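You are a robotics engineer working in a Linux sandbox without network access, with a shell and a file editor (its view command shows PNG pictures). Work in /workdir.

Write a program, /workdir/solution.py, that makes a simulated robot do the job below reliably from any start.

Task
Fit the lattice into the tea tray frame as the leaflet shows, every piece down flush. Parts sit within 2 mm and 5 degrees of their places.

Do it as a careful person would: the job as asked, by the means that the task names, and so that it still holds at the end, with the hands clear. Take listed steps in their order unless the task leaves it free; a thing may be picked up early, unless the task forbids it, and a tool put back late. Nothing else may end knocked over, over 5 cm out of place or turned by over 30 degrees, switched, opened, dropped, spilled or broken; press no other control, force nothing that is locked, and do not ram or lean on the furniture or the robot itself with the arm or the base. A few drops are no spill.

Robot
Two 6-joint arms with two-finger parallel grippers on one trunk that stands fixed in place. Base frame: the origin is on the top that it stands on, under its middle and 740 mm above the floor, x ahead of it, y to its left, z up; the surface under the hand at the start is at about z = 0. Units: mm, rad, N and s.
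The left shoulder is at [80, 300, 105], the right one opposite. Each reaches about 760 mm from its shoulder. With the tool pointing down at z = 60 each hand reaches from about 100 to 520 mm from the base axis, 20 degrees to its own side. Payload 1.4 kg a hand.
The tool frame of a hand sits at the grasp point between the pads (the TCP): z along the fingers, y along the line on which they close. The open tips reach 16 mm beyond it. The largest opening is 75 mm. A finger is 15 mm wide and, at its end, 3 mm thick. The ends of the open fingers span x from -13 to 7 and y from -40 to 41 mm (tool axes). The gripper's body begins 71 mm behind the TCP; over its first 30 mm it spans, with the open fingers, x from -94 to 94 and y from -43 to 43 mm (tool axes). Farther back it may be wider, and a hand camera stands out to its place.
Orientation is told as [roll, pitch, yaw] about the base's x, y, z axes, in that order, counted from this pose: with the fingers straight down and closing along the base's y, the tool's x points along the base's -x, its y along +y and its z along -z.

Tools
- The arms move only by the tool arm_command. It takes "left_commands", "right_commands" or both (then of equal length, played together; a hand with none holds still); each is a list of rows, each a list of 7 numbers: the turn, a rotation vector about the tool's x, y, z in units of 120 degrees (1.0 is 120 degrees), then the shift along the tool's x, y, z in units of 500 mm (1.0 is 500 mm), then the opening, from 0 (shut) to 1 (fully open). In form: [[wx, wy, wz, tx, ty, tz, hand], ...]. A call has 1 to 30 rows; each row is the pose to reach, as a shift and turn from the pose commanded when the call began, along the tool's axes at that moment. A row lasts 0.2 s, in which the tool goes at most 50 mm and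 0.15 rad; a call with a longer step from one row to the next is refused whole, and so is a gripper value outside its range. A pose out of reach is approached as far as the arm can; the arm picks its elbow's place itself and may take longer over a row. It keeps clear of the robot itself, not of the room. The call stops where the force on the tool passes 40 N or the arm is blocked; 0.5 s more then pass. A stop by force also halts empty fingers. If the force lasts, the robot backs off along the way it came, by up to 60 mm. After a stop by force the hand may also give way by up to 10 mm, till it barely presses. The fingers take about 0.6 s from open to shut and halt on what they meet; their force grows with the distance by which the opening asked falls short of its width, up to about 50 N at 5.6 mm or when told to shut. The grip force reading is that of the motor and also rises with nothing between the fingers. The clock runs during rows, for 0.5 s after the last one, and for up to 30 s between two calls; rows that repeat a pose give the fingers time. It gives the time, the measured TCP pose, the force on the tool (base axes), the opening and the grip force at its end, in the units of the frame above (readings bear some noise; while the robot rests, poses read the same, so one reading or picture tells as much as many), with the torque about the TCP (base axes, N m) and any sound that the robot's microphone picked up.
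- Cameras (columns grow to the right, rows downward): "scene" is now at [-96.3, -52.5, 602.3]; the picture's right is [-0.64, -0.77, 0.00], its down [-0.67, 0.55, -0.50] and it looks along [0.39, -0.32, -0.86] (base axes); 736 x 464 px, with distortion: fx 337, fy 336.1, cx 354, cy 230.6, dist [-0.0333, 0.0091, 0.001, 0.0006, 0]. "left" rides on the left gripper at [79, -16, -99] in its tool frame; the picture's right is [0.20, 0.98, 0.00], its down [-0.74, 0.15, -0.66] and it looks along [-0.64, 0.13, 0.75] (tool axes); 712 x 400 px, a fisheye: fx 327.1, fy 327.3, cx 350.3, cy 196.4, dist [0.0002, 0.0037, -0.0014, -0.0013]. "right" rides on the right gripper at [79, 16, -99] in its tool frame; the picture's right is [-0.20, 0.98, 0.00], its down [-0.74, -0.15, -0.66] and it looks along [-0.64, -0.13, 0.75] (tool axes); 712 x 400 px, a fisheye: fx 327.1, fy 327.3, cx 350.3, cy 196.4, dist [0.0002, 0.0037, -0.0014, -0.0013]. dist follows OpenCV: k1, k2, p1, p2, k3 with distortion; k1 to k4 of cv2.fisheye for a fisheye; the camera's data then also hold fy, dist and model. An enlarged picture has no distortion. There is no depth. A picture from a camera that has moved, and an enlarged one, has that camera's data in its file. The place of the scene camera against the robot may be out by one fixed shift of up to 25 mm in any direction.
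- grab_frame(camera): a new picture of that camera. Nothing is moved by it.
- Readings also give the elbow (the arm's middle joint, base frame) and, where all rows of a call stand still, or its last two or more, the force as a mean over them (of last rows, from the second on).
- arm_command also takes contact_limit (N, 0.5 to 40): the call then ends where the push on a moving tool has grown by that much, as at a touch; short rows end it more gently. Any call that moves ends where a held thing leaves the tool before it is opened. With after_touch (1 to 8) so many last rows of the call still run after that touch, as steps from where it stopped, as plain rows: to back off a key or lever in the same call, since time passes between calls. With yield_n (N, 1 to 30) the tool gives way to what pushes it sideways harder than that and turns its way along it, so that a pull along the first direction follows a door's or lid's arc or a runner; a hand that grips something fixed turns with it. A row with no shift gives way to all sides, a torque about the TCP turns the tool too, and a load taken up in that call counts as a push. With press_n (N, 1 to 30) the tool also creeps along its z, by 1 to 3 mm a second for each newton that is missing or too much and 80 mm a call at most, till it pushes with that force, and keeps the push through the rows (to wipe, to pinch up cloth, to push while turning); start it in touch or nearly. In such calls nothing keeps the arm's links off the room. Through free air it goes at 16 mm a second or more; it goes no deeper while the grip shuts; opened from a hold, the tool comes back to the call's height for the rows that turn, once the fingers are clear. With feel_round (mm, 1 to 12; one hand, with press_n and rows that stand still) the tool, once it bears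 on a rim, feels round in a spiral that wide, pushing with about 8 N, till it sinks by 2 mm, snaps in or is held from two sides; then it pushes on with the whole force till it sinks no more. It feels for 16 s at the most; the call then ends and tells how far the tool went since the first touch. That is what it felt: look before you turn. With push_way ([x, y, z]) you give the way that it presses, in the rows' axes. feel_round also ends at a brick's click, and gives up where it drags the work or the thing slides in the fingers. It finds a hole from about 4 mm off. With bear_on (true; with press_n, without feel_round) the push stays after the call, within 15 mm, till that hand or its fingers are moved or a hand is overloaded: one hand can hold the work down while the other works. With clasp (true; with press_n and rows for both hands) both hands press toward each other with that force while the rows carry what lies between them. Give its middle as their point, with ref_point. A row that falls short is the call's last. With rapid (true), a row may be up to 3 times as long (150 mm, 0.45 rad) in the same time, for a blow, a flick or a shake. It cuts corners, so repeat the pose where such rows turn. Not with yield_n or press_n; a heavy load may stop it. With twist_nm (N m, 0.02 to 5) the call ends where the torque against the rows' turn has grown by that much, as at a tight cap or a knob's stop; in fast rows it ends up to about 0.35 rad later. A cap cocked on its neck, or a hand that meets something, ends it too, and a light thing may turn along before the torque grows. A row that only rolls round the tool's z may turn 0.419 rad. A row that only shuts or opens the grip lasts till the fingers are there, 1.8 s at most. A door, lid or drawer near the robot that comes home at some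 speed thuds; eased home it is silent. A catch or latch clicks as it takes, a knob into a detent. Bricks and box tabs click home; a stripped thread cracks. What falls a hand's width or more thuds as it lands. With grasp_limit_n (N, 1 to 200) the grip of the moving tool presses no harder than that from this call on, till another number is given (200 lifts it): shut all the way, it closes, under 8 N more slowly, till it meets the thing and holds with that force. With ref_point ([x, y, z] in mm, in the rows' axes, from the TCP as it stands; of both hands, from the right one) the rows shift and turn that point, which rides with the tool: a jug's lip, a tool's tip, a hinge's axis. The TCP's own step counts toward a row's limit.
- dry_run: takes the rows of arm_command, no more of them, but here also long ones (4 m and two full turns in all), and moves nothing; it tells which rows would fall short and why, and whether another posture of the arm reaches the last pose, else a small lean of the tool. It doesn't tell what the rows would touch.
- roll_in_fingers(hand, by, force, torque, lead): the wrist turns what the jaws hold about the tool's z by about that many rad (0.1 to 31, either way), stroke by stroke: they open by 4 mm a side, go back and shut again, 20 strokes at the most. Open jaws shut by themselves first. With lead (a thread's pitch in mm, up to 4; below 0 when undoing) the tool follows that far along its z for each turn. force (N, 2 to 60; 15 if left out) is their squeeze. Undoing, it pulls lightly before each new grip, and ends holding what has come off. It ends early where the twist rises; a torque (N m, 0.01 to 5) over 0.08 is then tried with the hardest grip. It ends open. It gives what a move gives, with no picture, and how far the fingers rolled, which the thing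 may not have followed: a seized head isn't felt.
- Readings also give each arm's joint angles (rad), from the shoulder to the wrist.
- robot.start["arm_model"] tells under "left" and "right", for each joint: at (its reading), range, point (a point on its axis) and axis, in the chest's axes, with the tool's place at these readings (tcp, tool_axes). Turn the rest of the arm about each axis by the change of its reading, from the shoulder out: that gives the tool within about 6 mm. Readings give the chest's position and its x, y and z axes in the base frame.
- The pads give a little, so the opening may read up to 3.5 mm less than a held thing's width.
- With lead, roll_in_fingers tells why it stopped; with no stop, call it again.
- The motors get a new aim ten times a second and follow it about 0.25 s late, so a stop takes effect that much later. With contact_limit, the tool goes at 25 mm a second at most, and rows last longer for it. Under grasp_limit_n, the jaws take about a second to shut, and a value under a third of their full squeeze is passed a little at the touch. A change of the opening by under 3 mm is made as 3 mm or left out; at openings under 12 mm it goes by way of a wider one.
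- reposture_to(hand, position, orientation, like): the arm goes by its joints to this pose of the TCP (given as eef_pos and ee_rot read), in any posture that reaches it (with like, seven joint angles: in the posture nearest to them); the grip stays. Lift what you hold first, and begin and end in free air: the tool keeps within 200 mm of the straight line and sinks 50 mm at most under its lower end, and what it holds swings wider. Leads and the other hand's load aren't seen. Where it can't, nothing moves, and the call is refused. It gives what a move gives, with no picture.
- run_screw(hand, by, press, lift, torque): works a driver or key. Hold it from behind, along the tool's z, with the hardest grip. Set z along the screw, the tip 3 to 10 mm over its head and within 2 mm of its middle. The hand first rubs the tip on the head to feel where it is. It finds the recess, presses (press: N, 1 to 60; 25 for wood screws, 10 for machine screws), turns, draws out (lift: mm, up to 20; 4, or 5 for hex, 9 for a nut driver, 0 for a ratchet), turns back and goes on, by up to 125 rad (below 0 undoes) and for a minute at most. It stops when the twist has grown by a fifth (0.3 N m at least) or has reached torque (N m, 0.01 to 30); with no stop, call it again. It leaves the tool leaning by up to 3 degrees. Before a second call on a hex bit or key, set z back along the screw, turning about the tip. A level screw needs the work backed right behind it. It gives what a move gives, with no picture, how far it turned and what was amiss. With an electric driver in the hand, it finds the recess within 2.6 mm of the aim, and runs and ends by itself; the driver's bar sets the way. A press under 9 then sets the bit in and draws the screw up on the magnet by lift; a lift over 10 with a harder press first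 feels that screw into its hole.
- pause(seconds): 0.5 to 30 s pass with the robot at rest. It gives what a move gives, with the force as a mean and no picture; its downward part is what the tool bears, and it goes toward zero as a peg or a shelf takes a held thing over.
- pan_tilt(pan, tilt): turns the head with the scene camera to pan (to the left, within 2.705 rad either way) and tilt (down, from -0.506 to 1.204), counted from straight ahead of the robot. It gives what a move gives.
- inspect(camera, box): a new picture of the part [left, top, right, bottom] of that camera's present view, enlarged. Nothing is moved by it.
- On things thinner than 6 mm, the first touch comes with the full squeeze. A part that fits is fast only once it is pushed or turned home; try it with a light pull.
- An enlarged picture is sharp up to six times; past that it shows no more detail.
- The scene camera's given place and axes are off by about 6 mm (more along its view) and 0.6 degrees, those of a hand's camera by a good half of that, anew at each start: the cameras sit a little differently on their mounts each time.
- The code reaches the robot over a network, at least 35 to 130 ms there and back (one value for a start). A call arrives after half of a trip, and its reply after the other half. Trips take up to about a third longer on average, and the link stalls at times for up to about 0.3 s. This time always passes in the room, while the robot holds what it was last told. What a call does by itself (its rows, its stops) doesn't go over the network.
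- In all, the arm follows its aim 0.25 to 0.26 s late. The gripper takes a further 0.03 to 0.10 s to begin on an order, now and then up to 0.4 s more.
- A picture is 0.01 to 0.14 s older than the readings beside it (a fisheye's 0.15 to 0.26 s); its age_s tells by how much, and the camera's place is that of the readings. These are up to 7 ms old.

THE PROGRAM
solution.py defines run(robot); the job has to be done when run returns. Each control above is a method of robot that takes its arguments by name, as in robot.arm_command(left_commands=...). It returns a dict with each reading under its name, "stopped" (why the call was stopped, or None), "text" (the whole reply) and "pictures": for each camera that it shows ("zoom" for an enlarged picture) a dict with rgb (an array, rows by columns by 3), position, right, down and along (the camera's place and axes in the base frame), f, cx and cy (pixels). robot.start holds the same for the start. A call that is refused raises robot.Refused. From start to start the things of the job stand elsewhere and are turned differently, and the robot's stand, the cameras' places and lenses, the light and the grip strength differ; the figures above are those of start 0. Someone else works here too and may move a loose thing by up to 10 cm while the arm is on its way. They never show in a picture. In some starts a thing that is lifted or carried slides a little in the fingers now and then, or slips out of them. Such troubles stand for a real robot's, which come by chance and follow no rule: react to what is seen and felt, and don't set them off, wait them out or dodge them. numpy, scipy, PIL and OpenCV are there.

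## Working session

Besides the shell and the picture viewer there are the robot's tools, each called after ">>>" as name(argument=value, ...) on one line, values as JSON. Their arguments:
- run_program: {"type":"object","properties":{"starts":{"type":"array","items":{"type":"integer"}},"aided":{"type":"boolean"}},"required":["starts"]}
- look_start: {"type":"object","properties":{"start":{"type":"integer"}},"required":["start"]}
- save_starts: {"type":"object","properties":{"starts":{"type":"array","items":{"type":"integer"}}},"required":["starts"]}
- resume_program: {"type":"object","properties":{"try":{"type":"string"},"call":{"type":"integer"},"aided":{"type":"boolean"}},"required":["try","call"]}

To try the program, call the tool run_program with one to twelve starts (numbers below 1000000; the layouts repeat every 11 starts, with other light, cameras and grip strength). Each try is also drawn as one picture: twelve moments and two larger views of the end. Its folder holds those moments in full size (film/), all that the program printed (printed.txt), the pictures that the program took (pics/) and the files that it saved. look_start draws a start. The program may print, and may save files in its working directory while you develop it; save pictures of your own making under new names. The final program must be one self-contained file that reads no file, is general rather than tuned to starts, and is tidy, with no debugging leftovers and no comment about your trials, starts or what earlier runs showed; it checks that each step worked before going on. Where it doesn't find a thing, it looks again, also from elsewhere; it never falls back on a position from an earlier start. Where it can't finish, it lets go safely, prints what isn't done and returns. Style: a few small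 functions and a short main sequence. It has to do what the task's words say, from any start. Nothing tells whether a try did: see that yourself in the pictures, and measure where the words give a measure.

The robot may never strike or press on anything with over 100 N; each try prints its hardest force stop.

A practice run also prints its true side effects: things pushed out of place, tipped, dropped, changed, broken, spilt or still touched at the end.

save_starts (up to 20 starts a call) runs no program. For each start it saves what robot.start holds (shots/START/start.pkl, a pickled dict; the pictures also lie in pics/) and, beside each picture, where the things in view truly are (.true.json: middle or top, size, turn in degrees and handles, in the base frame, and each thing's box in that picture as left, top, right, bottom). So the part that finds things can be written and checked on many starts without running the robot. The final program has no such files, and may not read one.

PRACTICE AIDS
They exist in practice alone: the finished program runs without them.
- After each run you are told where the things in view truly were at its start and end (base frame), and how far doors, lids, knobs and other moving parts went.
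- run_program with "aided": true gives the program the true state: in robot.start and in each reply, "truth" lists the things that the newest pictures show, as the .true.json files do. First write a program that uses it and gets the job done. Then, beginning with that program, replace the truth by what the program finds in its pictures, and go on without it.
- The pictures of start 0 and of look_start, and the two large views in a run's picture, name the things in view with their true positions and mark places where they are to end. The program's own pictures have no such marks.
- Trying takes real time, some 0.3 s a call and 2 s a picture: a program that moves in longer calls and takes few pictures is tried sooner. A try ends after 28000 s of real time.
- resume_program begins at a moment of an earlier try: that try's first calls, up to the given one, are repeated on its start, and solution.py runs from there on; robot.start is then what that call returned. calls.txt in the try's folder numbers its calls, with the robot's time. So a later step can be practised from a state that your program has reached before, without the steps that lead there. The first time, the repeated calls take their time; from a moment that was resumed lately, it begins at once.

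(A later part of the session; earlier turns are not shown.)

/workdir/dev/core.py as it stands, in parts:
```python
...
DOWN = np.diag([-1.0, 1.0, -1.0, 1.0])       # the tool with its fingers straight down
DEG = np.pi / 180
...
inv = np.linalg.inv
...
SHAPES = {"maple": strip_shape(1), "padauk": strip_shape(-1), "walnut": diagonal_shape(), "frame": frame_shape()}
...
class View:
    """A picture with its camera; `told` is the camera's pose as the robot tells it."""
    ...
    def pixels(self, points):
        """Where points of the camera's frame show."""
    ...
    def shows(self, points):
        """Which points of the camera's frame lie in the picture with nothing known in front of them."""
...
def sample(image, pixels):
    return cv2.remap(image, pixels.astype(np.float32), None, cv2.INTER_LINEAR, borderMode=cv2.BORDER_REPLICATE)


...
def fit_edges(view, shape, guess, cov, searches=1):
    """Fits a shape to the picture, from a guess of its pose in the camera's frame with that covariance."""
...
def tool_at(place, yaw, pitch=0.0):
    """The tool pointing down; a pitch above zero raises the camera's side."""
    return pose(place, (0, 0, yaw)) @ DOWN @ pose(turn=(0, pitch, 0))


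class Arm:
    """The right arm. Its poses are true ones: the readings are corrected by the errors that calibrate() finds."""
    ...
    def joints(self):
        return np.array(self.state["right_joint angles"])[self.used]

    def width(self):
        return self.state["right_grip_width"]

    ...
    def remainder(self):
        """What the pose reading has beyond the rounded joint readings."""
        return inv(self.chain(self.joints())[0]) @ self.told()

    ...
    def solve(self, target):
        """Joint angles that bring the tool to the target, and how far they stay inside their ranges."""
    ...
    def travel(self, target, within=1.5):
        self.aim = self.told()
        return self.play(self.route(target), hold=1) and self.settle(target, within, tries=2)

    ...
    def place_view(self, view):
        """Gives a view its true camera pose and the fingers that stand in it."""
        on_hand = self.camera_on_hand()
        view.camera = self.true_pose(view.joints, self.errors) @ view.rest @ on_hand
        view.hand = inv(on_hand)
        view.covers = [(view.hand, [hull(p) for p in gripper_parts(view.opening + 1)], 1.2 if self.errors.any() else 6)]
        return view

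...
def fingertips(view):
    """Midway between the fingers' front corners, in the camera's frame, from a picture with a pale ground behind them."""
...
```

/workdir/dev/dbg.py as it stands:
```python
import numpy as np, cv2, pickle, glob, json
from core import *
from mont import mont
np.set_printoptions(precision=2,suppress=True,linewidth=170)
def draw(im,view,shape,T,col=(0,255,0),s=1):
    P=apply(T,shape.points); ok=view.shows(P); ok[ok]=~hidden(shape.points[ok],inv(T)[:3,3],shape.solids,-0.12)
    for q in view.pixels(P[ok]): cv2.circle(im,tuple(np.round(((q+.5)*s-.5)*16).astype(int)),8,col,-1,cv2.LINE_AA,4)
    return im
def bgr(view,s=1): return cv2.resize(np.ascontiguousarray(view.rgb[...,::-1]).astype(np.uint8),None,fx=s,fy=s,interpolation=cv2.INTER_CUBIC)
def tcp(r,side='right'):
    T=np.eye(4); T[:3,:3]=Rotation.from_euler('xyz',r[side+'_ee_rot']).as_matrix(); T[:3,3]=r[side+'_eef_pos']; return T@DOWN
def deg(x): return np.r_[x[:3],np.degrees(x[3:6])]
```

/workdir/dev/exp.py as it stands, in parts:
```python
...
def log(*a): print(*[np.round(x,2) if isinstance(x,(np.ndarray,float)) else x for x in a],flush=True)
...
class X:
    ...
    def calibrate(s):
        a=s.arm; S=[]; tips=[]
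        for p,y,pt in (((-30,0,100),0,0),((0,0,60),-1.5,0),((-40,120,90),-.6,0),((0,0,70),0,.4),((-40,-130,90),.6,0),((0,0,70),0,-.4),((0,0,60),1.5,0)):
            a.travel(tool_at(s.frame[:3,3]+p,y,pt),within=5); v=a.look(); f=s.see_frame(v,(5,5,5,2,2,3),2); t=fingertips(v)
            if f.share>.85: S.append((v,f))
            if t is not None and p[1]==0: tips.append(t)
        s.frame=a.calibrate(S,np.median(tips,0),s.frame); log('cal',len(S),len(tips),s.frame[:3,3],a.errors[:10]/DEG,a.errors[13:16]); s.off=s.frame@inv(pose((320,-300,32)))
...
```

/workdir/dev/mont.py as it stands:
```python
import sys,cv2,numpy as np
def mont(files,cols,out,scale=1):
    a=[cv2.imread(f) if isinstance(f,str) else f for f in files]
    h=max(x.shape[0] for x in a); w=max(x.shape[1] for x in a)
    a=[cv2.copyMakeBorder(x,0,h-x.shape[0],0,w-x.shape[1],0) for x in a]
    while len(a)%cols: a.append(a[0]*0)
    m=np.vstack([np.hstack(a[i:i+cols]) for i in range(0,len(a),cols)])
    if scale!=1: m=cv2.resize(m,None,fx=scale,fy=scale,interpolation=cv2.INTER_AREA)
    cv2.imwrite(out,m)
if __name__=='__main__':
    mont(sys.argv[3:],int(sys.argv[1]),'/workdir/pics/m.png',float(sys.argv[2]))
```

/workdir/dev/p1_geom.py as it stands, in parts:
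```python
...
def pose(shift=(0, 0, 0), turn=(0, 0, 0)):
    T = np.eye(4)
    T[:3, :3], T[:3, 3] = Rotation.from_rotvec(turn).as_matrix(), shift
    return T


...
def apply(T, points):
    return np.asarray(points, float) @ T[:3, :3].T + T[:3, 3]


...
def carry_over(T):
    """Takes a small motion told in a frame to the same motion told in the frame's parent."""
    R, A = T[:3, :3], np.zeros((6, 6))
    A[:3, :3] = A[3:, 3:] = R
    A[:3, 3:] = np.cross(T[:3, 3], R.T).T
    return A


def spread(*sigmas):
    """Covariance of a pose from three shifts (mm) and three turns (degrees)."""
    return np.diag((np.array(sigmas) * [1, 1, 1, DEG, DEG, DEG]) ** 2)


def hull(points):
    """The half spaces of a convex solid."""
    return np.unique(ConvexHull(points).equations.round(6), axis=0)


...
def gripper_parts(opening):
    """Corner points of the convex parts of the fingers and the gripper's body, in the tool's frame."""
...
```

>>> run_program(starts=[4], aided=true)

```text
start 4: the program ran to its end; ended at 403 s after 315 calls; force stops 0; side effects: none; picture: runs/015_start4/film.png
truly, at the start (base frame, mm): tea tray frame middle [320.0, -300.0, 21.0], turned -90.0 degrees; maple lattice strip middle [280.0, 40.0, 18.0], turned 0.0 degrees; maple lattice strip middle [280.0, -5.0, 18.0], turned 0.0 degrees; maple lattice strip middle [280.0, -50.0, 18.0], turned 0.0 degrees; padauk lattice strip middle [333.0, -582.0, 18.0], turned 179.0 degrees; padauk lattice strip middle [320.0, -683.0, 18.0], turned 176.0 degrees; padauk lattice strip middle [280.0, -640.0, 18.0], turned 0.0 degrees; walnut diagonal middle [95.0, -126.0, 9.0], turned -26.0 degrees; walnut diagonal middle [203.0, -457.0, 18.0], turned -82.0 degrees; walnut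 diagonal middle [205.0, -505.0, 18.0], turned 0.0 degrees; walnut diagonal middle [109.0, -467.0, 9.0], turned 48.0 degrees; walnut diagonal middle [295.0, -95.0, 18.0], turned 0.0 degrees; walnut diagonal middle [295.0, -140.0, 18.0], turned 0.0 degrees; walnut diagonal middle [309.0, -531.0, 18.0], turned 115.0 degrees; walnut diagonal middle [295.0, -460.0, 18.0], turned 0.0 degrees; mdf backing board middle [430.0, 250.0, 9.0], turned -90.0 degrees
truly, at the end (base frame, mm): tea tray frame middle [319.0, -299.0, 21.0], turned -90.0 degrees; maple lattice strip middle [280.0, 40.0, 18.0], turned 0.0 degrees; maple lattice strip middle [280.0, -5.0, 18.0], turned 0.0 degrees; maple lattice strip middle [319.0, -299.0, 23.0], turned 0.0 degrees; padauk lattice strip middle [333.0, -582.0, 18.0], turned 179.0 degrees; padauk lattice strip middle [320.0, -683.0, 18.0], turned 175.0 degrees; padauk lattice strip middle [280.0, -640.0, 18.0], turned 0.0 degrees; walnut diagonal middle [95.0, -126.0, 9.0], turned -26.0 degrees; walnut diagonal middle [203.0, -457.0, 18.0], turned -82.0 degrees; walnut diagonal middle [205.0, -505.0, 18.0], turned 0.0 degrees; walnut diagonal middle [109.0, -467.0, 9.0], turned 48.0 degrees; walnut diagonal middle [295.0, -95.0, 18.0], turned 0.0 degrees; walnut diagonal middle [295.0, -140.0, 18.0], turned 0.0 degrees; walnut diagonal middle [309.0, -531.0, 18.0], turned 115.0 degrees; walnut diagonal middle [295.0, -460.0, 18.0], turned 0.0 degrees; lattice tray job board middle [320.0, -300.0, 5.0], turned -90.0 degrees
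```

```bash
cd /workdir; d=$(ls -d runs/* | tail -1); sed -e 's/  */ /g' $d/out.txt
```

```text
cal 7 5 [ 321.89 -296.64 32. ] [ 0.19 0.02 0.86 -1.55 -0.64 0.76 0.24 -0.27 1.23 0.31] [ 0.53 2.97 -2.06]
yaw 89 (0, 0, 0) at [ 0.31 -0.34 18.56 -0.04] OK [371.0, -300.0, 23.0] 90.0 0 [320.0, -300.0]
yaw 89 (0, 1.2, 0) at [-0.33 1.09 18.25 -0.04] OK [370.0, -300.0, 23.0] 90.0 0 [319.0, -300.0]
yaw 89 (0, -1.2, 0) at [ 0.07 -1.46 17.76 0.04] OK [370.0, -300.0, 23.0] 90.0 0 [319.0, -300.0]
yaw 89 (0, 0, 0.6) at [-0.06 0.81 17.21 0.66] OK [370.0, -300.0, 23.0] 90.0 0 [319.0, -300.0]
yaw 89 (0.9, 0.7, 0) at [ 0.82 0.41 16.89 0.1 ] FAIL [370.0, -299.0, 32.0] 90.0 5 [319.0, -300.0]
yaw 89 (-0.9, -0.7, 0) at [-1.6 -0.93 18.52 -0.02] OK [371.0, -300.0, 23.0] 90.0 0 [319.0, -300.0]
yaw 89 (0, 1, -0.6) at [-0.27 0.41 17.75 -0.69] OK [371.0, -300.0, 23.0] 90.0 0 [320.0, -300.0]
yaw 89 (0, 0, 0) at [ 0.03 0.27 14.22 0.14] OK [371.0, -300.0, 23.0] 90.0 0 [320.0, -300.0]
yaw 0 (0, 0, 0) at [ 0.31 -0.06 16.52 0.08] OK [319.0, -300.0, 23.0] 0.0 0 [319.0, -300.0]
yaw 0 (0, 1.2, 0) at [ 0.5 1.21 19.66 -0.02] FAIL [316.0, -300.0, 32.0] 0.0 5 [319.0, -300.0]
yaw 0 (0, -1.2, 0) at [ 1.82 -1.5 19.32 -0.09] OK [320.0, -300.0, 23.0] 0.0 0 [320.0, -300.0]
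yaw 0 (0, 0, 0.6) at [ 1.85 -0.31 17.64 0.57] OK [320.0, -300.0, 23.0] 0.0 0 [320.0, -300.0]
yaw 0 (0.9, 0.7, 0) at [ 1.57 0.18 16.13 -0.13] OK [319.0, -300.0, 23.0] 0.0 0 [319.0, -300.0]
yaw 0 (-0.9, -0.7, 0) at [-0.15 -0.65 16.15 0.15] OK [319.0, -300.0, 23.0] 0.0 0 [319.0, -300.0]
yaw 0 (0, 1, -0.6) at [ 0.26 1.66 18.44 -0.25] FAIL [314.0, -300.0, 32.0] 0.0 5 [319.0, -299.0]
yaw 0 (0, 0, 0) at [ 2. 0.08 18.27 -0.06] OK [319.0, -299.0, 23.0] 0.0 0 [319.0, -299.0]
```

```bash
cd /workdir
cd dev; cat > t8.py <<'EOF'
from dbg import *
class R: start=pickle.load(open('../shots/3/start.pkl','rb'))
a=Arm(R); print(a.range)
v=View(R.start['pictures']['right']); v.hand=inv(a.mount); v.covers=[(v.hand,[hull(p) for p in gripper_parts(76)],3)]
g=np.stack(np.meshgrid(np.arange(40,490,5),np.arange(-760,110,5),[15]),-1)[:,:,0]
ims=[]
for r,z,rel,pt,rl in ((250,150,90,0,0),(250,150,90,25,0),(250,150,90,40,0),(250,210,90,35,25),(300,190,90,35,15),(200,150,0,0,0)):
    cnt=np.zeros(g.shape[:2]); m=[]
    for b in np.radians(np.arange(-75,76,25)):
        T=pose((60+r*np.cos(b),-300+r*np.sin(b),z),(0,0,b+rel*DEG))@DOWN@pose(turn=(rl*DEG,0,0))@pose(turn=(0,pt*DEG,0))
        m.append(a.solve(T)[1])
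        P=apply(inv(T@a.mount),g.reshape(-1,3)); cnt+=(v.shows(P)&(np.linalg.norm(P,axis=1)<480)).reshape(cnt.shape)
    print(r,z,rel,pt,rl,min(m).round(2),(T@a.mount)[:3,3],[(cnt>=k).mean().round(2) for k in (1,2,3)])
    ims.append(cv2.applyColorMap((cnt[::-1]*50).clip(0,255).astype(np.uint8),cv2.COLORMAP_VIRIDIS))
mont(ims,6,'../pics/m.png',2)
EOF
python t8.py
```

```text
[[-2.58  3.02]
 [-1.54  2.06]
 [ 0.03  3.05]
 [-1.54  1.54]
 [ 0.03  3.11]
 [-2.06  2.06]]
250 150 90 0 0 0.12 [195.82 -94.68 250.65] [np.float64(0.97), np.float64(0.63), np.float64(0.27)]
250 150 90 25 0 0.07 [147.67 -81.78 274.2 ] [np.float64(0.97), np.float64(0.5), np.float64(0.21)]
250 150 90 40 0 0.0 [115.69 -73.21 277.27] [np.float64(0.97), np.float64(0.55), np.float64(0.21)]
250 210 90 35 25 0.11 [ 112.91 -126.52  318.31] [np.float64(0.96), np.float64(0.72), np.float64(0.18)]
300 190 90 35 15 0.11 [130.99 -59.05 308.6 ] [np.float64(0.98), np.float64(0.61), np.float64(0.18)]
200 150 0 0 0 0.11 [  75.6  -177.93  250.65] [np.float64(0.83), np.float64(0.76), np.float64(0.56)]
```

View /workdir/pics/m.png

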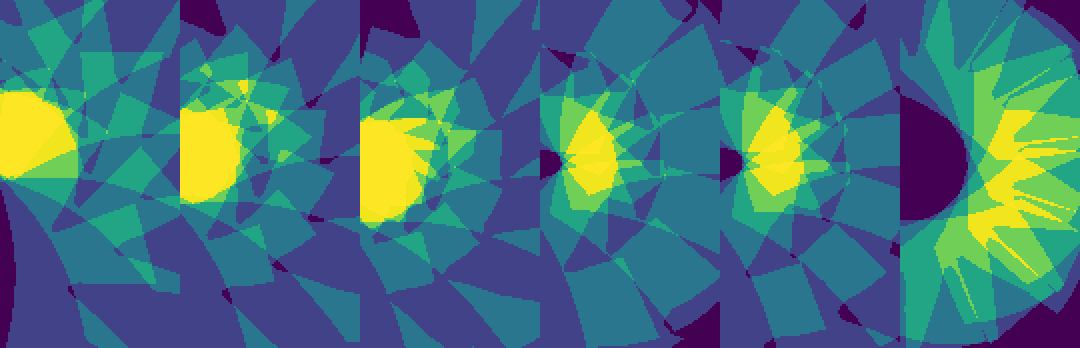

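```bash
cd /workdir; cat > solution.py <<'EOF'
import sys,time; sys.path.insert(0,'/workdir/dev')
from exp import *
def run(robot):
    x=X(robot); a=x.arm; L=[]
    def snap(tag):
        r=robot.grab_frame(camera='right'); L.append((tag,r['pictures']['right'],a.joints(),a.remainder(),a.width(),r['truth']))
    for rel,bs in ((90,(-75,-50,-25,0,25,50)),(-90,(70,45,20,-5,-30,-55))):
        for b in bs:
            ok=a.travel(tool_at((*(a.base+250*np.array([np.cos(b*DEG),np.sin(b*DEG)])),150),(b+rel)*DEG),within=10); snap('sweep'); log(rel,b,ok,a.state['t'])
    for p,y,pt in (((0,0,60),-1.5,0),((-40,-130,90),.6,0),((0,0,70),0,.4),((-30,0,100),0,0),((0,0,70),0,-.4),((-40,120,90),-.6,0),((0,0,60),1.5,0)):
        a.travel(tool_at(x.frame[:3,3]+p,y,pt),within=5); snap('cal')
    pickle.dump((robot.start,L),open('rec.pkl','wb'))
EOF
```

```text
(no output)
```

>>> run_program(starts=[11,12,13,14,15,16,17,18,19,20,21], aided=true)

```text
start 11: the program ran to its end; ended at 47 s after 40 calls; force stops 0; side effects: none; picture: runs/016_start11/film.png
truly, at the start (base frame, mm): tea tray frame middle [320.0, -300.0, 21.0], turned -90.0 degrees; maple lattice strip middle [353.0, 44.0, 18.0], turned -180.0 degrees; maple lattice strip middle [280.0, -5.0, 18.0], turned 0.0 degrees; maple lattice strip middle [280.0, -50.0, 18.0], turned 0.0 degrees; padauk lattice strip middle [280.0, -550.0, 18.0], turned 0.0 degrees; padauk lattice strip middle [280.0, -595.0, 18.0], turned 0.0 degrees; padauk lattice strip middle [382.0, -628.0, 18.0], turned 176.0 degrees; walnut diagonal middle [84.0, -121.0, 9.0], turned -121.0 degrees; walnut diagonal middle [142.0, -377.0, 9.0], turned 45.0 degrees; walnut diagonal middle [144.0, -503.0, 14.0], turned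 -172.0 degrees; walnut diagonal middle [205.0, -460.0, 18.0], turned 0.0 degrees; walnut diagonal middle [295.0, -95.0, 18.0], turned 0.0 degrees; walnut diagonal middle [295.0, -140.0, 18.0], turned 0.0 degrees; walnut diagonal middle [295.0, -505.0, 18.0], turned 0.0 degrees; walnut diagonal middle [333.0, -672.0, 18.0], turned -151.0 degrees; mdf backing board middle [430.0, 250.0, 9.0], turned -90.0 degrees
truly, at the end (base frame, mm): tea tray frame middle [320.0, -300.0, 21.0], turned -90.0 degrees; maple lattice strip middle [353.0, 44.0, 18.0], turned -180.0 degrees; maple lattice strip middle [280.0, -5.0, 18.0], turned 0.0 degrees; maple lattice strip middle [280.0, -50.0, 18.0], turned 0.0 degrees; padauk lattice strip middle [280.0, -550.0, 18.0], turned 0.0 degrees; padauk lattice strip middle [280.0, -595.0, 18.0], turned 0.0 degrees; padauk lattice strip middle [382.0, -628.0, 18.0], turned 176.0 degrees; walnut diagonal middle [84.0, -121.0, 9.0], turned -121.0 degrees; walnut diagonal middle [142.0, -377.0, 9.0], turned 45.0 degrees; walnut diagonal middle [144.0, -503.0, 14.0], turned -172.0 degrees; walnut diagonal middle [295.0, -95.0, 18.0], turned 0.0 degrees; walnut diagonal middle [295.0, -140.0, 18.0], turned 0.0 degrees; walnut diagonal middle [295.0, -505.0, 18.0], turned 0.0 degrees; lattice tray job board middle [320.0, -300.0, 5.0], turned -90.0 degrees; mdf backing board middle [430.0, 250.0, 9.0], turned -90.0 degrees; lattice tray leaflet middle [591.0, -329.0, 133.0], turned -91.0 degrees

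start 12: the program ran to its end; ended at 50 s after 40 calls; force stops 0; side effects: none; picture: runs/016_start12/film.png
truly, at the start (base frame, mm): tea tray frame middle [320.0, -300.0, 21.0], turned -90.0 degrees; maple lattice strip middle [280.0, 40.0, 18.0], turned 0.0 degrees; maple lattice strip middle [280.0, -5.0, 18.0], turned 0.0 degrees; maple lattice strip middle [280.0, -50.0, 18.0], turned 0.0 degrees; padauk lattice strip middle [280.0, -550.0, 18.0], turned 0.0 degrees; padauk lattice strip middle [365.0, -590.0, 18.0], turned -9.0 degrees; padauk lattice strip middle [280.0, -640.0, 18.0], turned 0.0 degrees; walnut diagonal middle [145.0, -93.0, 14.0], turned -30.0 degrees; walnut diagonal middle [151.0, -178.0, 15.0], turned -161.0 degrees; walnut diagonal middle [259.0, -503.0, 18.0], turned 23.0 degrees; walnut diagonal middle [166.0, -503.0, 18.0], turned 8.0 degrees; walnut diagonal middle [295.0, -95.0, 18.0], turned 0.0 degrees; walnut diagonal middle [295.0, -140.0, 18.0], turned 0.0 degrees; walnut diagonal middle [353.0, -714.0, 10.0], turned -122.0 degrees; walnut diagonal middle [295.0, -460.0, 18.0], turned 0.0 degrees; mdf backing board middle [430.0, 250.0, 9.0], turned -90.0 degrees
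truly, at the end (base frame, mm): tea tray frame middle [320.0, -300.0, 21.0], turned -90.0 degrees; maple lattice strip middle [280.0, 40.0, 18.0], turned 0.0 degrees; maple lattice strip middle [280.0, -5.0, 18.0], turned 0.0 degrees; maple lattice strip middle [280.0, -50.0, 18.0], turned 0.0 degrees; padauk lattice strip middle [280.0, -550.0, 18.0], turned 0.0 degrees; padauk lattice strip middle [280.0, -640.0, 18.0], turned 0.0 degrees; walnut diagonal middle [145.0, -93.0, 14.0], turned -30.0 degrees; walnut diagonal middle [151.0, -178.0, 15.0], turned -161.0 degrees; walnut diagonal middle [166.0, -503.0, 18.0], turned 8.0 degrees; walnut diagonal middle [295.0, -95.0, 18.0], turned 0.0 degrees; walnut diagonal middle [295.0, -140.0, 18.0], turned 0.0 degrees; walnut diagonal middle [295.0, -460.0, 18.0], turned 0.0 degrees; lattice tray job board middle [320.0, -300.0, 5.0], turned -90.0 degrees; mdf backing board middle [430.0, 250.0, 9.0], turned -90.0 degrees; lattice tray leaflet middle [608.0, -229.0, 133.0], turned -89.0 degrees

start 13: the program ran to its end; ended at 50 s after 40 calls; force stops 0; side effects: none; picture: runs/016_start13/film.png
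truly, at the start (base frame, mm): tea tray frame middle [320.0, -300.0, 21.0], turned -90.0 degrees; maple lattice strip middle [361.0, 42.0, 18.0], turned -176.0 degrees; maple lattice strip middle [280.0, -5.0, 18.0], turned 0.0 degrees; maple lattice strip middle [323.0, -48.0, 18.0], turned -4.0 degrees; padauk lattice strip middle [344.0, -570.0, 18.0], turned 1.0 degrees; padauk lattice strip middle [280.0, -595.0, 18.0], turned 0.0 degrees; padauk lattice strip middle [304.0, -692.0, 18.0], turned -162.0 degrees; walnut diagonal middle [155.0, -110.0, 16.0], turned 3.0 degrees; walnut diagonal middle [148.0, -209.0, 10.0], turned -50.0 degrees; walnut diagonal middle [182.0, -469.0, 18.0], turned -53.0 degrees; walnut diagonal middle [70.0, -472.0, 9.0], turned -135.0 degrees; walnut diagonal middle [295.0, -95.0, 18.0], turned 0.0 degrees; walnut diagonal middle [295.0, -140.0, 18.0], turned 0.0 degrees; walnut diagonal middle [295.0, -505.0, 18.0], turned 0.0 degrees; walnut diagonal middle [295.0, -460.0, 18.0], turned 0.0 degrees; mdf backing board middle [430.0, 250.0, 9.0], turned -90.0 degrees
truly, at the end (base frame, mm): tea tray frame middle [320.0, -300.0, 21.0], turned -90.0 degrees; maple lattice strip middle [361.0, 42.0, 18.0], turned -176.0 degrees; maple lattice strip middle [280.0, -5.0, 18.0], turned 0.0 degrees; maple lattice strip middle [323.0, -48.0, 18.0], turned -4.0 degrees; padauk lattice strip middle [344.0, -570.0, 18.0], turned 1.0 degrees; padauk lattice strip middle [280.0, -595.0, 18.0], turned 0.0 degrees; walnut diagonal middle [155.0, -110.0, 16.0], turned 3.0 degrees; walnut diagonal middle [148.0, -209.0, 10.0], turned -50.0 degrees; walnut diagonal middle [70.0, -472.0, 9.0], turned -135.0 degrees; walnut diagonal middle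 [295.0, -95.0, 18.0], turned 0.0 degrees; walnut diagonal middle [295.0, -140.0, 18.0], turned 0.0 degrees; walnut diagonal middle [295.0, -505.0, 18.0], turned 0.0 degrees; walnut diagonal middle [295.0, -460.0, 18.0], turned 0.0 degrees; lattice tray job board middle [320.0, -300.0, 5.0], turned -90.0 degrees; mdf backing board middle [430.0, 250.0, 9.0], turned -90.0 degrees; lattice tray leaflet middle [594.0, -284.0, 133.0], turned -89.0 degrees

start 14: the program ran to its end; ended at 51 s after 40 calls; force stops 0; side effects: none; picture: runs/016_start14/film.png
truly, at the start (base frame, mm): tea tray frame middle [320.0, -300.0, 21.0], turned -90.0 degrees; maple lattice strip middle [360.0, 40.0, 18.0], turned -178.0 degrees; maple lattice strip middle [280.0, -5.0, 18.0], turned 0.0 degrees; maple lattice strip middle [280.0, -50.0, 18.0], turned 0.0 degrees; padauk lattice strip middle [280.0, -550.0, 18.0], turned 0.0 degrees; padauk lattice strip middle [280.0, -595.0, 18.0], turned 0.0 degrees; padauk lattice strip middle [280.0, -640.0, 18.0], turned 0.0 degrees; walnut diagonal middle [91.0, -83.0, 9.0], turned 132.0 degrees; walnut diagonal middle [205.0, -505.0, 18.0], turned 0.0 degrees; walnut diagonal middle [169.0, -469.0, 18.0], turned 179.0 degrees; walnut diagonal middle [295.0, -95.0, 18.0], turned 0.0 degrees; walnut diagonal middle [295.0, -140.0, 18.0], turned 0.0 degrees; walnut diagonal middle [287.0, -684.0, 18.0], turned 12.0 degrees; walnut diagonal middle [295.0, -460.0, 18.0], turned 0.0 degrees; mdf backing board middle [430.0, 250.0, 9.0], turned -90.0 degrees; lattice tray job board middle [320.0, -300.0, 5.0], turned -90.0 degrees
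truly, at the end (base frame, mm): tea tray frame middle [320.0, -300.0, 21.0], turned -90.0 degrees; maple lattice strip middle [360.0, 40.0, 18.0], turned -178.0 degrees; maple lattice strip middle [280.0, -5.0, 18.0], turned 0.0 degrees; maple lattice strip middle [280.0, -50.0, 18.0], turned 0.0 degrees; padauk lattice strip middle [280.0, -595.0, 18.0], turned 0.0 degrees; padauk lattice strip middle [280.0, -640.0, 18.0], turned 0.0 degrees; walnut diagonal middle [91.0, -83.0, 9.0], turned 132.0 degrees; walnut diagonal middle [160.0, -406.0, 17.0], turned -161.0 degrees; walnut diagonal middle [295.0, -95.0, 18.0], turned 0.0 degrees; walnut diagonal middle [295.0, -140.0, 18.0], turned 0.0 degrees; walnut diagonal middle [295.0, -460.0, 18.0], turned 0.0 degrees; lattice tray job board middle [320.0, -300.0, 5.0], turned -90.0 degrees; mdf backing board middle [430.0, 250.0, 9.0], turned -90.0 degrees; lattice tray leaflet middle [609.0, -309.0, 133.0], turned -92.0 degrees

start 15: the program ran to its end; ended at 50 s after 40 calls; force stops 0; side effects: none; picture: runs/016_start15/film.png
truly, at the start (base frame, mm): tea tray frame middle [320.0, -300.0, 21.0], turned -90.0 degrees; maple lattice strip middle [280.0, 40.0, 18.0], turned 0.0 degrees; maple lattice strip middle [280.0, -5.0, 18.0], turned 0.0 degrees; maple lattice strip middle [280.0, -50.0, 18.0], turned 0.0 degrees; padauk lattice strip middle [333.0, -582.0, 18.0], turned 179.0 degrees; padauk lattice strip middle [320.0, -683.0, 18.0], turned 176.0 degrees; padauk lattice strip middle [280.0, -640.0, 18.0], turned 0.0 degrees; walnut diagonal middle [95.0, -126.0, 9.0], turned -26.0 degrees; walnut diagonal middle [203.0, -457.0, 18.0], turned -82.0 degrees; walnut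 diagonal middle [205.0, -505.0, 18.0], turned 0.0 degrees; walnut diagonal middle [109.0, -467.0, 9.0], turned 48.0 degrees; walnut diagonal middle [295.0, -95.0, 18.0], turned 0.0 degrees; walnut diagonal middle [295.0, -140.0, 18.0], turned 0.0 degrees; walnut diagonal middle [309.0, -531.0, 18.0], turned 115.0 degrees; walnut diagonal middle [295.0, -460.0, 18.0], turned 0.0 degrees; mdf backing board middle [430.0, 250.0, 9.0], turned -90.0 degrees
truly, at the end (base frame, mm): tea tray frame middle [320.0, -300.0, 21.0], turned -90.0 degrees; maple lattice strip middle [280.0, 40.0, 18.0], turned 0.0 degrees; maple lattice strip middle [280.0, -5.0, 18.0], turned 0.0 degrees; maple lattice strip middle [280.0, -50.0, 18.0], turned 0.0 degrees; padauk lattice strip middle [333.0, -582.0, 18.0], turned 179.0 degrees; padauk lattice strip middle [280.0, -640.0, 18.0], turned 0.0 degrees; walnut diagonal middle [95.0, -126.0, 9.0], turned -26.0 degrees; walnut diagonal middle [203.0, -457.0, 18.0], turned -82.0 degrees; walnut diagonal middle [109.0, -467.0, 9.0], turned 48.0 degrees; walnut diagonal middle [295.0, -95.0, 18.0], turned 0.0 degrees; walnut diagonal middle [295.0, -140.0, 18.0], turned 0.0 degrees; walnut diagonal middle [295.0, -460.0, 18.0], turned 0.0 degrees; lattice tray job board middle [320.0, -300.0, 5.0], turned -90.0 degrees; mdf backing board middle [430.0, 250.0, 9.0], turned -90.0 degrees; lattice tray leaflet middle [603.0, -294.0, 133.0], turned -91.0 degrees

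start 16: the program ran to its end; ended at 50 s after 40 calls; force stops 0; side effects: none; picture: runs/016_start16/film.png
truly, at the start (base frame, mm): tea tray frame middle [320.0, -300.0, 21.0], turned -90.0 degrees; maple lattice strip middle [280.0, 40.0, 18.0], turned 0.0 degrees; maple lattice strip middle [280.0, -5.0, 18.0], turned 0.0 degrees; maple lattice strip middle [280.0, -50.0, 18.0], turned 0.0 degrees; padauk lattice strip middle [280.0, -550.0, 18.0], turned 0.0 degrees; padauk lattice strip middle [357.0, -685.0, 18.0], turned 172.0 degrees; padauk lattice strip middle [374.0, -592.0, 18.0], turned 11.0 degrees; walnut diagonal middle [156.0, -115.0, 9.0], turned 86.0 degrees; walnut diagonal middle [106.0, -186.0, 9.0], turned -99.0 degrees; walnut diagonal middle [205.0, -505.0, 18.0], turned 0.0 degrees; walnut diagonal middle [100.0, -509.0, 9.0], turned -60.0 degrees; walnut diagonal middle [295.0, -95.0, 18.0], turned 0.0 degrees; walnut diagonal middle [295.0, -140.0, 18.0], turned 0.0 degrees; walnut diagonal middle [295.0, -505.0, 18.0], turned 0.0 degrees; walnut diagonal middle [291.0, -432.0, 18.0], turned -2.0 degrees; mdf backing board middle [430.0, 250.0, 9.0], turned -90.0 degrees
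truly, at the end (base frame, mm): tea tray frame middle [320.0, -300.0, 21.0], turned -90.0 degrees; maple lattice strip middle [280.0, 40.0, 18.0], turned 0.0 degrees; maple lattice strip middle [280.0, -5.0, 18.0], turned 0.0 degrees; maple lattice strip middle [280.0, -50.0, 18.0], turned 0.0 degrees; padauk lattice strip middle [280.0, -550.0, 18.0], turned 0.0 degrees; padauk lattice strip middle [374.0, -592.0, 18.0], turned 11.0 degrees; walnut diagonal middle [156.0, -115.0, 9.0], turned 86.0 degrees; walnut diagonal middle [106.0, -186.0, 9.0], turned -99.0 degrees; walnut diagonal middle [100.0, -509.0, 9.0], turned -60.0 degrees; walnut diagonal middle [295.0, -95.0, 18.0], turned 0.0 degrees; walnut diagonal middle [295.0, -140.0, 18.0], turned 0.0 degrees; walnut diagonal middle [291.0, -432.0, 18.0], turned -2.0 degrees; lattice tray job board middle [320.0, -300.0, 5.0], turned -90.0 degrees; mdf backing board middle [430.0, 250.0, 9.0], turned -90.0 degrees; lattice tray leaflet middle [603.0, -313.0, 133.0], turned -89.0 degrees

start 17: the program ran to its end; ended at 48 s after 40 calls; force stops 0; side effects: none; picture: runs/016_start17/film.png
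truly, at the start (base frame, mm): tea tray frame middle [320.0, -300.0, 21.0], turned -90.0 degrees; maple lattice strip middle [280.0, 40.0, 18.0], turned 0.0 degrees; maple lattice strip middle [280.0, -5.0, 18.0], turned 0.0 degrees; maple lattice strip middle [280.0, -50.0, 18.0], turned 0.0 degrees; padauk lattice strip middle [280.0, -550.0, 18.0], turned 0.0 degrees; padauk lattice strip middle [374.0, -598.0, 18.0], turned 4.0 degrees; padauk lattice strip middle [280.0, -640.0, 18.0], turned 0.0 degrees; walnut diagonal middle [142.0, -110.0, 14.0], turned 16.0 degrees; walnut diagonal middle [94.0, -159.0, 9.0], turned 16.0 degrees; walnut diagonal middle [67.0, -463.0, 9.0], turned 166.0 degrees; walnut diagonal middle [220.0, -482.0, 18.0], turned -130.0 degrees; walnut diagonal middle [295.0, -95.0, 18.0], turned 0.0 degrees; walnut diagonal middle [295.0, -140.0, 18.0], turned 0.0 degrees; walnut diagonal middle [295.0, -460.0, 18.0], turned 0.0 degrees; mdf backing board middle [430.0, 250.0, 9.0], turned -90.0 degrees; buffing cloth middle [128.0, -859.0, 20.0], its own corners [[16.0, -883.0, 1.0], [123.0, -880.0, 1.0], [251.0, -781.0, 1.0], [109.0, -914.0, 22.0]], 20% lying open
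truly, at the end (base frame, mm): tea tray frame middle [320.0, -300.0, 21.0], turned -90.0 degrees; maple lattice strip middle [280.0, 40.0, 18.0], turned 0.0 degrees; maple lattice strip middle [280.0, -5.0, 18.0], turned 0.0 degrees; maple lattice strip middle [280.0, -50.0, 18.0], turned 0.0 degrees; padauk lattice strip middle [280.0, -550.0, 18.0], turned 0.0 degrees; padauk lattice strip middle [374.0, -598.0, 18.0], turned 4.0 degrees; padauk lattice strip middle [280.0, -640.0, 18.0], turned 0.0 degrees; walnut diagonal middle [142.0, -110.0, 14.0], turned 16.0 degrees; walnut diagonal middle [94.0, -159.0, 9.0], turned 16.0 degrees; walnut diagonal middle [67.0, -463.0, 9.0], turned 166.0 degrees; walnut diagonal middle [295.0, -95.0, 18.0], turned 0.0 degrees; walnut diagonal middle [295.0, -140.0, 18.0], turned 0.0 degrees; walnut diagonal middle [295.0, -460.0, 18.0], turned 0.0 degrees; lattice tray job board middle [320.0, -300.0, 5.0], turned -90.0 degrees; mdf backing board middle [430.0, 250.0, 9.0], turned -90.0 degrees; lattice tray leaflet middle [600.0, -300.0, 133.0], turned -90.0 degrees

start 18: the program ran to its end; ended at 51 s after 40 calls; force stops 0; side effects: none; picture: runs/016_start18/film.png
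truly, at the start (base frame, mm): tea tray frame middle [320.0, -300.0, 21.0], turned -90.0 degrees; maple lattice strip middle [280.0, 40.0, 18.0], turned 0.0 degrees; maple lattice strip middle [280.0, -5.0, 18.0], turned 0.0 degrees; maple lattice strip middle [280.0, -50.0, 18.0], turned 0.0 degrees; padauk lattice strip middle [323.0, -532.0, 18.0], turned -177.0 degrees; padauk lattice strip middle [280.0, -595.0, 18.0], turned 0.0 degrees; padauk lattice strip middle [280.0, -640.0, 18.0], turned 0.0 degrees; walnut diagonal middle [205.0, -95.0, 18.0], turned 0.0 degrees; walnut diagonal middle [142.0, -149.0, 13.0], turned -141.0 degrees; walnut diagonal middle [76.0, -477.0, 9.0], turned 84.0 degrees; walnut diagonal middle [205.0, -460.0, 18.0], turned 0.0 degrees; walnut diagonal middle [295.0, -95.0, 18.0], turned 0.0 degrees; walnut diagonal middle [295.0, -140.0, 18.0], turned 0.0 degrees; walnut diagonal middle [295.0, -505.0, 18.0], turned 0.0 degrees; walnut diagonal middle [347.0, -713.0, 5.0], turned -8.0 degrees; mdf backing board middle [430.0, 250.0, 9.0], turned -90.0 degrees
truly, at the end (base frame, mm): tea tray frame middle [320.0, -300.0, 21.0], turned -90.0 degrees; maple lattice strip middle [280.0, 40.0, 18.0], turned 0.0 degrees; maple lattice strip middle [280.0, -5.0, 18.0], turned 0.0 degrees; maple lattice strip middle [280.0, -50.0, 18.0], turned 0.0 degrees; padauk lattice strip middle [323.0, -532.0, 18.0], turned -177.0 degrees; padauk lattice strip middle [280.0, -595.0, 18.0], turned 0.0 degrees; padauk lattice strip middle [280.0, -640.0, 18.0], turned 0.0 degrees; walnut diagonal middle [205.0, -95.0, 18.0], turned 0.0 degrees; walnut diagonal middle [142.0, -149.0, 13.0], turned -141.0 degrees; walnut diagonal middle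 [76.0, -477.0, 9.0], turned 84.0 degrees; walnut diagonal middle [295.0, -95.0, 18.0], turned 0.0 degrees; walnut diagonal middle [295.0, -140.0, 18.0], turned 0.0 degrees; lattice tray job board middle [320.0, -300.0, 5.0], turned -90.0 degrees; mdf backing board middle [430.0, 250.0, 9.0], turned -90.0 degrees; lattice tray leaflet middle [596.0, -317.0, 133.0], turned -89.0 degrees

start 19: the program ran to its end; ended at 50 s after 41 calls; force stops 0; side effects: none; picture: runs/016_start19/film.png
truly, at the start (base frame, mm): tea tray frame middle [320.0, -300.0, 21.0], turned -90.0 degrees; maple lattice strip middle [280.0, 40.0, 18.0], turned 0.0 degrees; maple lattice strip middle [280.0, -5.0, 18.0], turned 0.0 degrees; maple lattice strip middle [390.0, -40.0, 18.0], turned -177.0 degrees; padauk lattice strip middle [283.0, -567.0, 18.0], turned 178.0 degrees; padauk lattice strip middle [280.0, -595.0, 18.0], turned 0.0 degrees; padauk lattice strip middle [280.0, -640.0, 18.0], turned 0.0 degrees; walnut diagonal middle [112.0, -108.0, 9.0], turned -9.0 degrees; walnut diagonal middle [130.0, -176.0, 9.0], turned 51.0 degrees; walnut diagonal middle [110.0, -485.0, 9.0], turned 72.0 degrees; walnut diagonal middle [218.0, -473.0, 18.0], turned 170.0 degrees; walnut diagonal middle [295.0, -95.0, 18.0], turned 0.0 degrees; walnut diagonal middle [295.0, -140.0, 18.0], turned 0.0 degrees; walnut diagonal middle [295.0, -505.0, 18.0], turned 0.0 degrees; walnut diagonal middle [295.0, -460.0, 18.0], turned 0.0 degrees; mdf backing board middle [430.0, 250.0, 9.0], turned -90.0 degrees
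truly, at the end (base frame, mm): tea tray frame middle [320.0, -300.0, 21.0], turned -90.0 degrees; maple lattice strip middle [280.0, 40.0, 18.0], turned 0.0 degrees; maple lattice strip middle [280.0, -5.0, 18.0], turned 0.0 degrees; maple lattice strip middle [390.0, -40.0, 18.0], turned -177.0 degrees; padauk lattice strip middle [283.0, -567.0, 18.0], turned 178.0 degrees; padauk lattice strip middle [280.0, -595.0, 18.0], turned 0.0 degrees; padauk lattice strip middle [280.0, -640.0, 18.0], turned 0.0 degrees; walnut diagonal middle [112.0, -108.0, 9.0], turned -9.0 degrees; walnut diagonal middle [130.0, -176.0, 9.0], turned 51.0 degrees; walnut diagonal middle [110.0, -485.0, 9.0], turned 72.0 degrees; walnut diagonal middle [295.0, -95.0, 18.0], turned 0.0 degrees; walnut diagonal middle [295.0, -140.0, 18.0], turned 0.0 degrees; walnut diagonal middle [295.0, -460.0, 18.0], turned 0.0 degrees; lattice tray job board middle [320.0, -300.0, 5.0], turned -90.0 degrees; mdf backing board middle [430.0, 250.0, 9.0], turned -90.0 degrees; lattice tray leaflet middle [598.0, -283.0, 133.0], turned -90.0 degrees

start 20: the program ran to its end; ended at 52 s after 40 calls; force stops 0; side effects: none; picture: runs/016_start20/film.png
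truly, at the start (base frame, mm): tea tray frame middle [320.0, -300.0, 21.0], turned -90.0 degrees; maple lattice strip middle [323.0, 17.0, 18.0], turned -180.0 degrees; maple lattice strip middle [280.0, -5.0, 18.0], turned 0.0 degrees; maple lattice strip middle [365.0, -49.0, 18.0], turned -177.0 degrees; padauk lattice strip middle [280.0, -550.0, 18.0], turned 0.0 degrees; padauk lattice strip middle [280.0, -595.0, 18.0], turned 0.0 degrees; padauk lattice strip middle [280.0, -640.0, 18.0], turned 0.0 degrees; walnut diagonal middle [205.0, -95.0, 18.0], turned 0.0 degrees; walnut diagonal middle [145.0, -296.0, 14.0], turned -26.0 degrees; walnut diagonal middle [80.0, -473.0, 9.0], turned -105.0 degrees; walnut diagonal middle [205.0, -460.0, 18.0], turned 0.0 degrees; walnut diagonal middle [295.0, -95.0, 18.0], turned 0.0 degrees; walnut diagonal middle [295.0, -140.0, 18.0], turned 0.0 degrees; walnut diagonal middle [277.0, -712.0, 5.0], turned -6.0 degrees; walnut diagonal middle [295.0, -460.0, 18.0], turned 0.0 degrees; mdf backing board middle [430.0, 250.0, 9.0], turned -90.0 degrees
truly, at the end (base frame, mm): tea tray frame middle [320.0, -300.0, 21.0], turned -90.0 degrees; maple lattice strip middle [323.0, 17.0, 18.0], turned -180.0 degrees; maple lattice strip middle [280.0, -5.0, 18.0], turned 0.0 degrees; maple lattice strip middle [365.0, -49.0, 18.0], turned -177.0 degrees; padauk lattice strip middle [280.0, -550.0, 18.0], turned 0.0 degrees; padauk lattice strip middle [280.0, -595.0, 18.0], turned 0.0 degrees; padauk lattice strip middle [280.0, -640.0, 18.0], turned 0.0 degrees; walnut diagonal middle [205.0, -95.0, 18.0], turned 0.0 degrees; walnut diagonal middle [145.0, -296.0, 14.0], turned -26.0 degrees; walnut diagonal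 middle [80.0, -473.0, 9.0], turned -105.0 degrees; walnut diagonal middle [205.0, -460.0, 18.0], turned 0.0 degrees; walnut diagonal middle [295.0, -95.0, 18.0], turned 0.0 degrees; walnut diagonal middle [295.0, -140.0, 18.0], turned 0.0 degrees; walnut diagonal middle [277.0, -712.0, 5.0], turned -6.0 degrees; walnut diagonal middle [295.0, -460.0, 18.0], turned 0.0 degrees; lattice tray job board middle [320.0, -300.0, 5.0], turned -90.0 degrees

start 21: the program ran to its end; ended at 49 s after 40 calls; force stops 0; side effects: none; picture: runs/016_start21/film.png
truly, at the start (base frame, mm): tea tray frame middle [320.0, -300.0, 21.0], turned -90.0 degrees; maple lattice strip middle [280.0, 40.0, 18.0], turned 0.0 degrees; maple lattice strip middle [280.0, -5.0, 18.0], turned 0.0 degrees; maple lattice strip middle [280.0, -50.0, 18.0], turned 0.0 degrees; padauk lattice strip middle [280.0, -550.0, 18.0], turned 0.0 degrees; padauk lattice strip middle [280.0, -595.0, 18.0], turned 0.0 degrees; padauk lattice strip middle [280.0, -640.0, 18.0], turned 0.0 degrees; walnut diagonal middle [168.0, -108.0, 18.0], turned -81.0 degrees; walnut diagonal middle [152.0, -300.0, 5.0], turned -96.0 degrees; walnut diagonal middle [233.0, -477.0, 18.0], turned 92.0 degrees; walnut diagonal middle [80.0, -468.0, 9.0], turned -166.0 degrees; walnut diagonal middle [295.0, -95.0, 18.0], turned 0.0 degrees; walnut diagonal middle [295.0, -140.0, 18.0], turned 0.0 degrees; walnut diagonal middle [285.0, -716.0, 5.0], turned -5.0 degrees; walnut diagonal middle [295.0, -460.0, 18.0], turned 0.0 degrees; mdf backing board middle [430.0, 250.0, 9.0], turned -90.0 degrees
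truly, at the end (base frame, mm): tea tray frame middle [320.0, -300.0, 21.0], turned -90.0 degrees; maple lattice strip middle [280.0, 40.0, 18.0], turned 0.0 degrees; maple lattice strip middle [280.0, -5.0, 18.0], turned 0.0 degrees; maple lattice strip middle [280.0, -50.0, 18.0], turned 0.0 degrees; padauk lattice strip middle [280.0, -595.0, 18.0], turned 0.0 degrees; padauk lattice strip middle [280.0, -640.0, 18.0], turned 0.0 degrees; walnut diagonal middle [168.0, -108.0, 18.0], turned -81.0 degrees; walnut diagonal middle [152.0, -300.0, 5.0], turned -96.0 degrees; walnut diagonal middle [80.0, -468.0, 9.0], turned -166.0 degrees; walnut diagonal middle [295.0, -95.0, 18.0], turned 0.0 degrees; walnut diagonal middle [295.0, -140.0, 18.0], turned 0.0 degrees; walnut diagonal middle [295.0, -460.0, 18.0], turned 0.0 degrees; lattice tray job board middle [320.0, -300.0, 5.0], turned -90.0 degrees; mdf backing board middle [430.0, 250.0, 9.0], turned -90.0 degrees; lattice tray leaflet middle [601.0, -321.0, 133.0], turned -89.0 degrees
```

```bash
cd /workdir
cd dev; cat > rec.py <<'EOF'
from dbg import *
def load(n):
    start,L=pickle.load(open(f'/workdir/runs/016_start{n}/rec.pkl','rb'))
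    class R: pass
    R.start=start; a=Arm(R); V=[]; things={}
    for tag,p,q,rest,w,truth in L:
        v=View(p); v.joints,v.rest,v.opening,v.tag=q,rest,w,tag; V.append(a.place_view(v))
        for t in truth: things[(t['name'],tuple(np.round(np.array(t['centre'])/4)))]=t
    T=[]
    for t in things.values():
        if not any(u['name']==t['name'] and np.linalg.norm(np.subtract(u['centre'],t['centre']))<4 for u in T): T.append(t)
    return a,V,T
def calibrated(n):
    import os
    a,V,T=load(n); f=f'/workdir/runs/016_start{n}/err.pkl'
    if not os.path.exists(f):
        frame=pose((320,-300,32)); S=[]; tips=[]
        for k,v in enumerate(V[12:]):
            A=carry_over(inv(frame)@v.camera@v.hand)
            fit=fit_edges(v,SHAPES['frame'],inv(v.camera)@frame,A@spread(5,5,5,2,2,3)@A.T,2); t=fingertips(v)
            if fit.share>.85: S.append((v,fit))
            if t is not None and k not in (1,5): tips.append(t)
        frame=a.calibrate(S,np.median(tips,0) if tips else None,frame); pickle.dump((a.errors,frame,len(S),len(tips)),open(f,'wb'))
    a.errors,frame,ns,nt=pickle.load(open(f,'rb'))
    for v in V: a.place_view(v)
    return a,V,T,frame
EOF
cat > t9.py <<'EOF'
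from rec import *
ims=[]
g=np.stack(np.meshgrid(np.arange(130,-800,-1.),np.arange(540,0,-1.),[9]),-1)[:,:,0][...,[1,0,2]]
for n in range(11,22):
    a,V,T,frame=calibrated(n); print(n,frame[:3,3],pickle.load(open(f'/workdir/runs/016_start{n}/err.pkl','rb'))[2:],len(T))
    best=np.full(g.shape[:2],1e9); out=np.zeros(g.shape)
    for v in V[:12]:
        P=apply(inv(v.camera),g); px=v.pixels(P)
        ok=cv2.resize(v.shows(P[::4,::4].reshape(-1,3)).reshape(P[::4,::4].shape[:2]).astype(np.uint8),g.shape[1::-1])>0
        ok=cv2.erode(ok.astype(np.uint8),np.ones((9,9)))>0
        d=np.where(ok,np.linalg.norm(P,axis=-1),2e9); m=d<best; out[m]=sample(v.rgb,px)[m]; best[m]=d[m]
    ims.append(out[...,::-1].astype(np.uint8))
mont(ims[:6],2,'../pics/m.png',.9); mont(ims[6:],2,'../pics/m2.png',.9)
EOF
time python t9.py
```

```text
11 [ 313.06 -301.75   32.  ] (7, 5) 17
12 [ 318.8  -300.11   32.  ] (7, 4) 17
13 [ 322.41 -301.62   32.  ] (6, 4) 18
14 [ 323.26 -296.3    32.  ] (7, 3) 18
15 [ 323.   -297.54   32.  ] (7, 4) 17
16 [ 322.03 -297.16   32.  ] (7, 4) 17
17 [ 327.23 -300.25   32.  ] (7, 3) 18
18 [ 314.63 -298.51   32.  ] (7, 2) 17
19 [ 305.26 -299.3    32.  ] (7, 5) 17
20 [ 309.84 -300.49   32.  ] (7, 5) 17
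21 [ 318.46 -298.88   32.  ] (7, 4) 17
real	0m25.966s
user	0m35.209s
sys	0m0.422s
```

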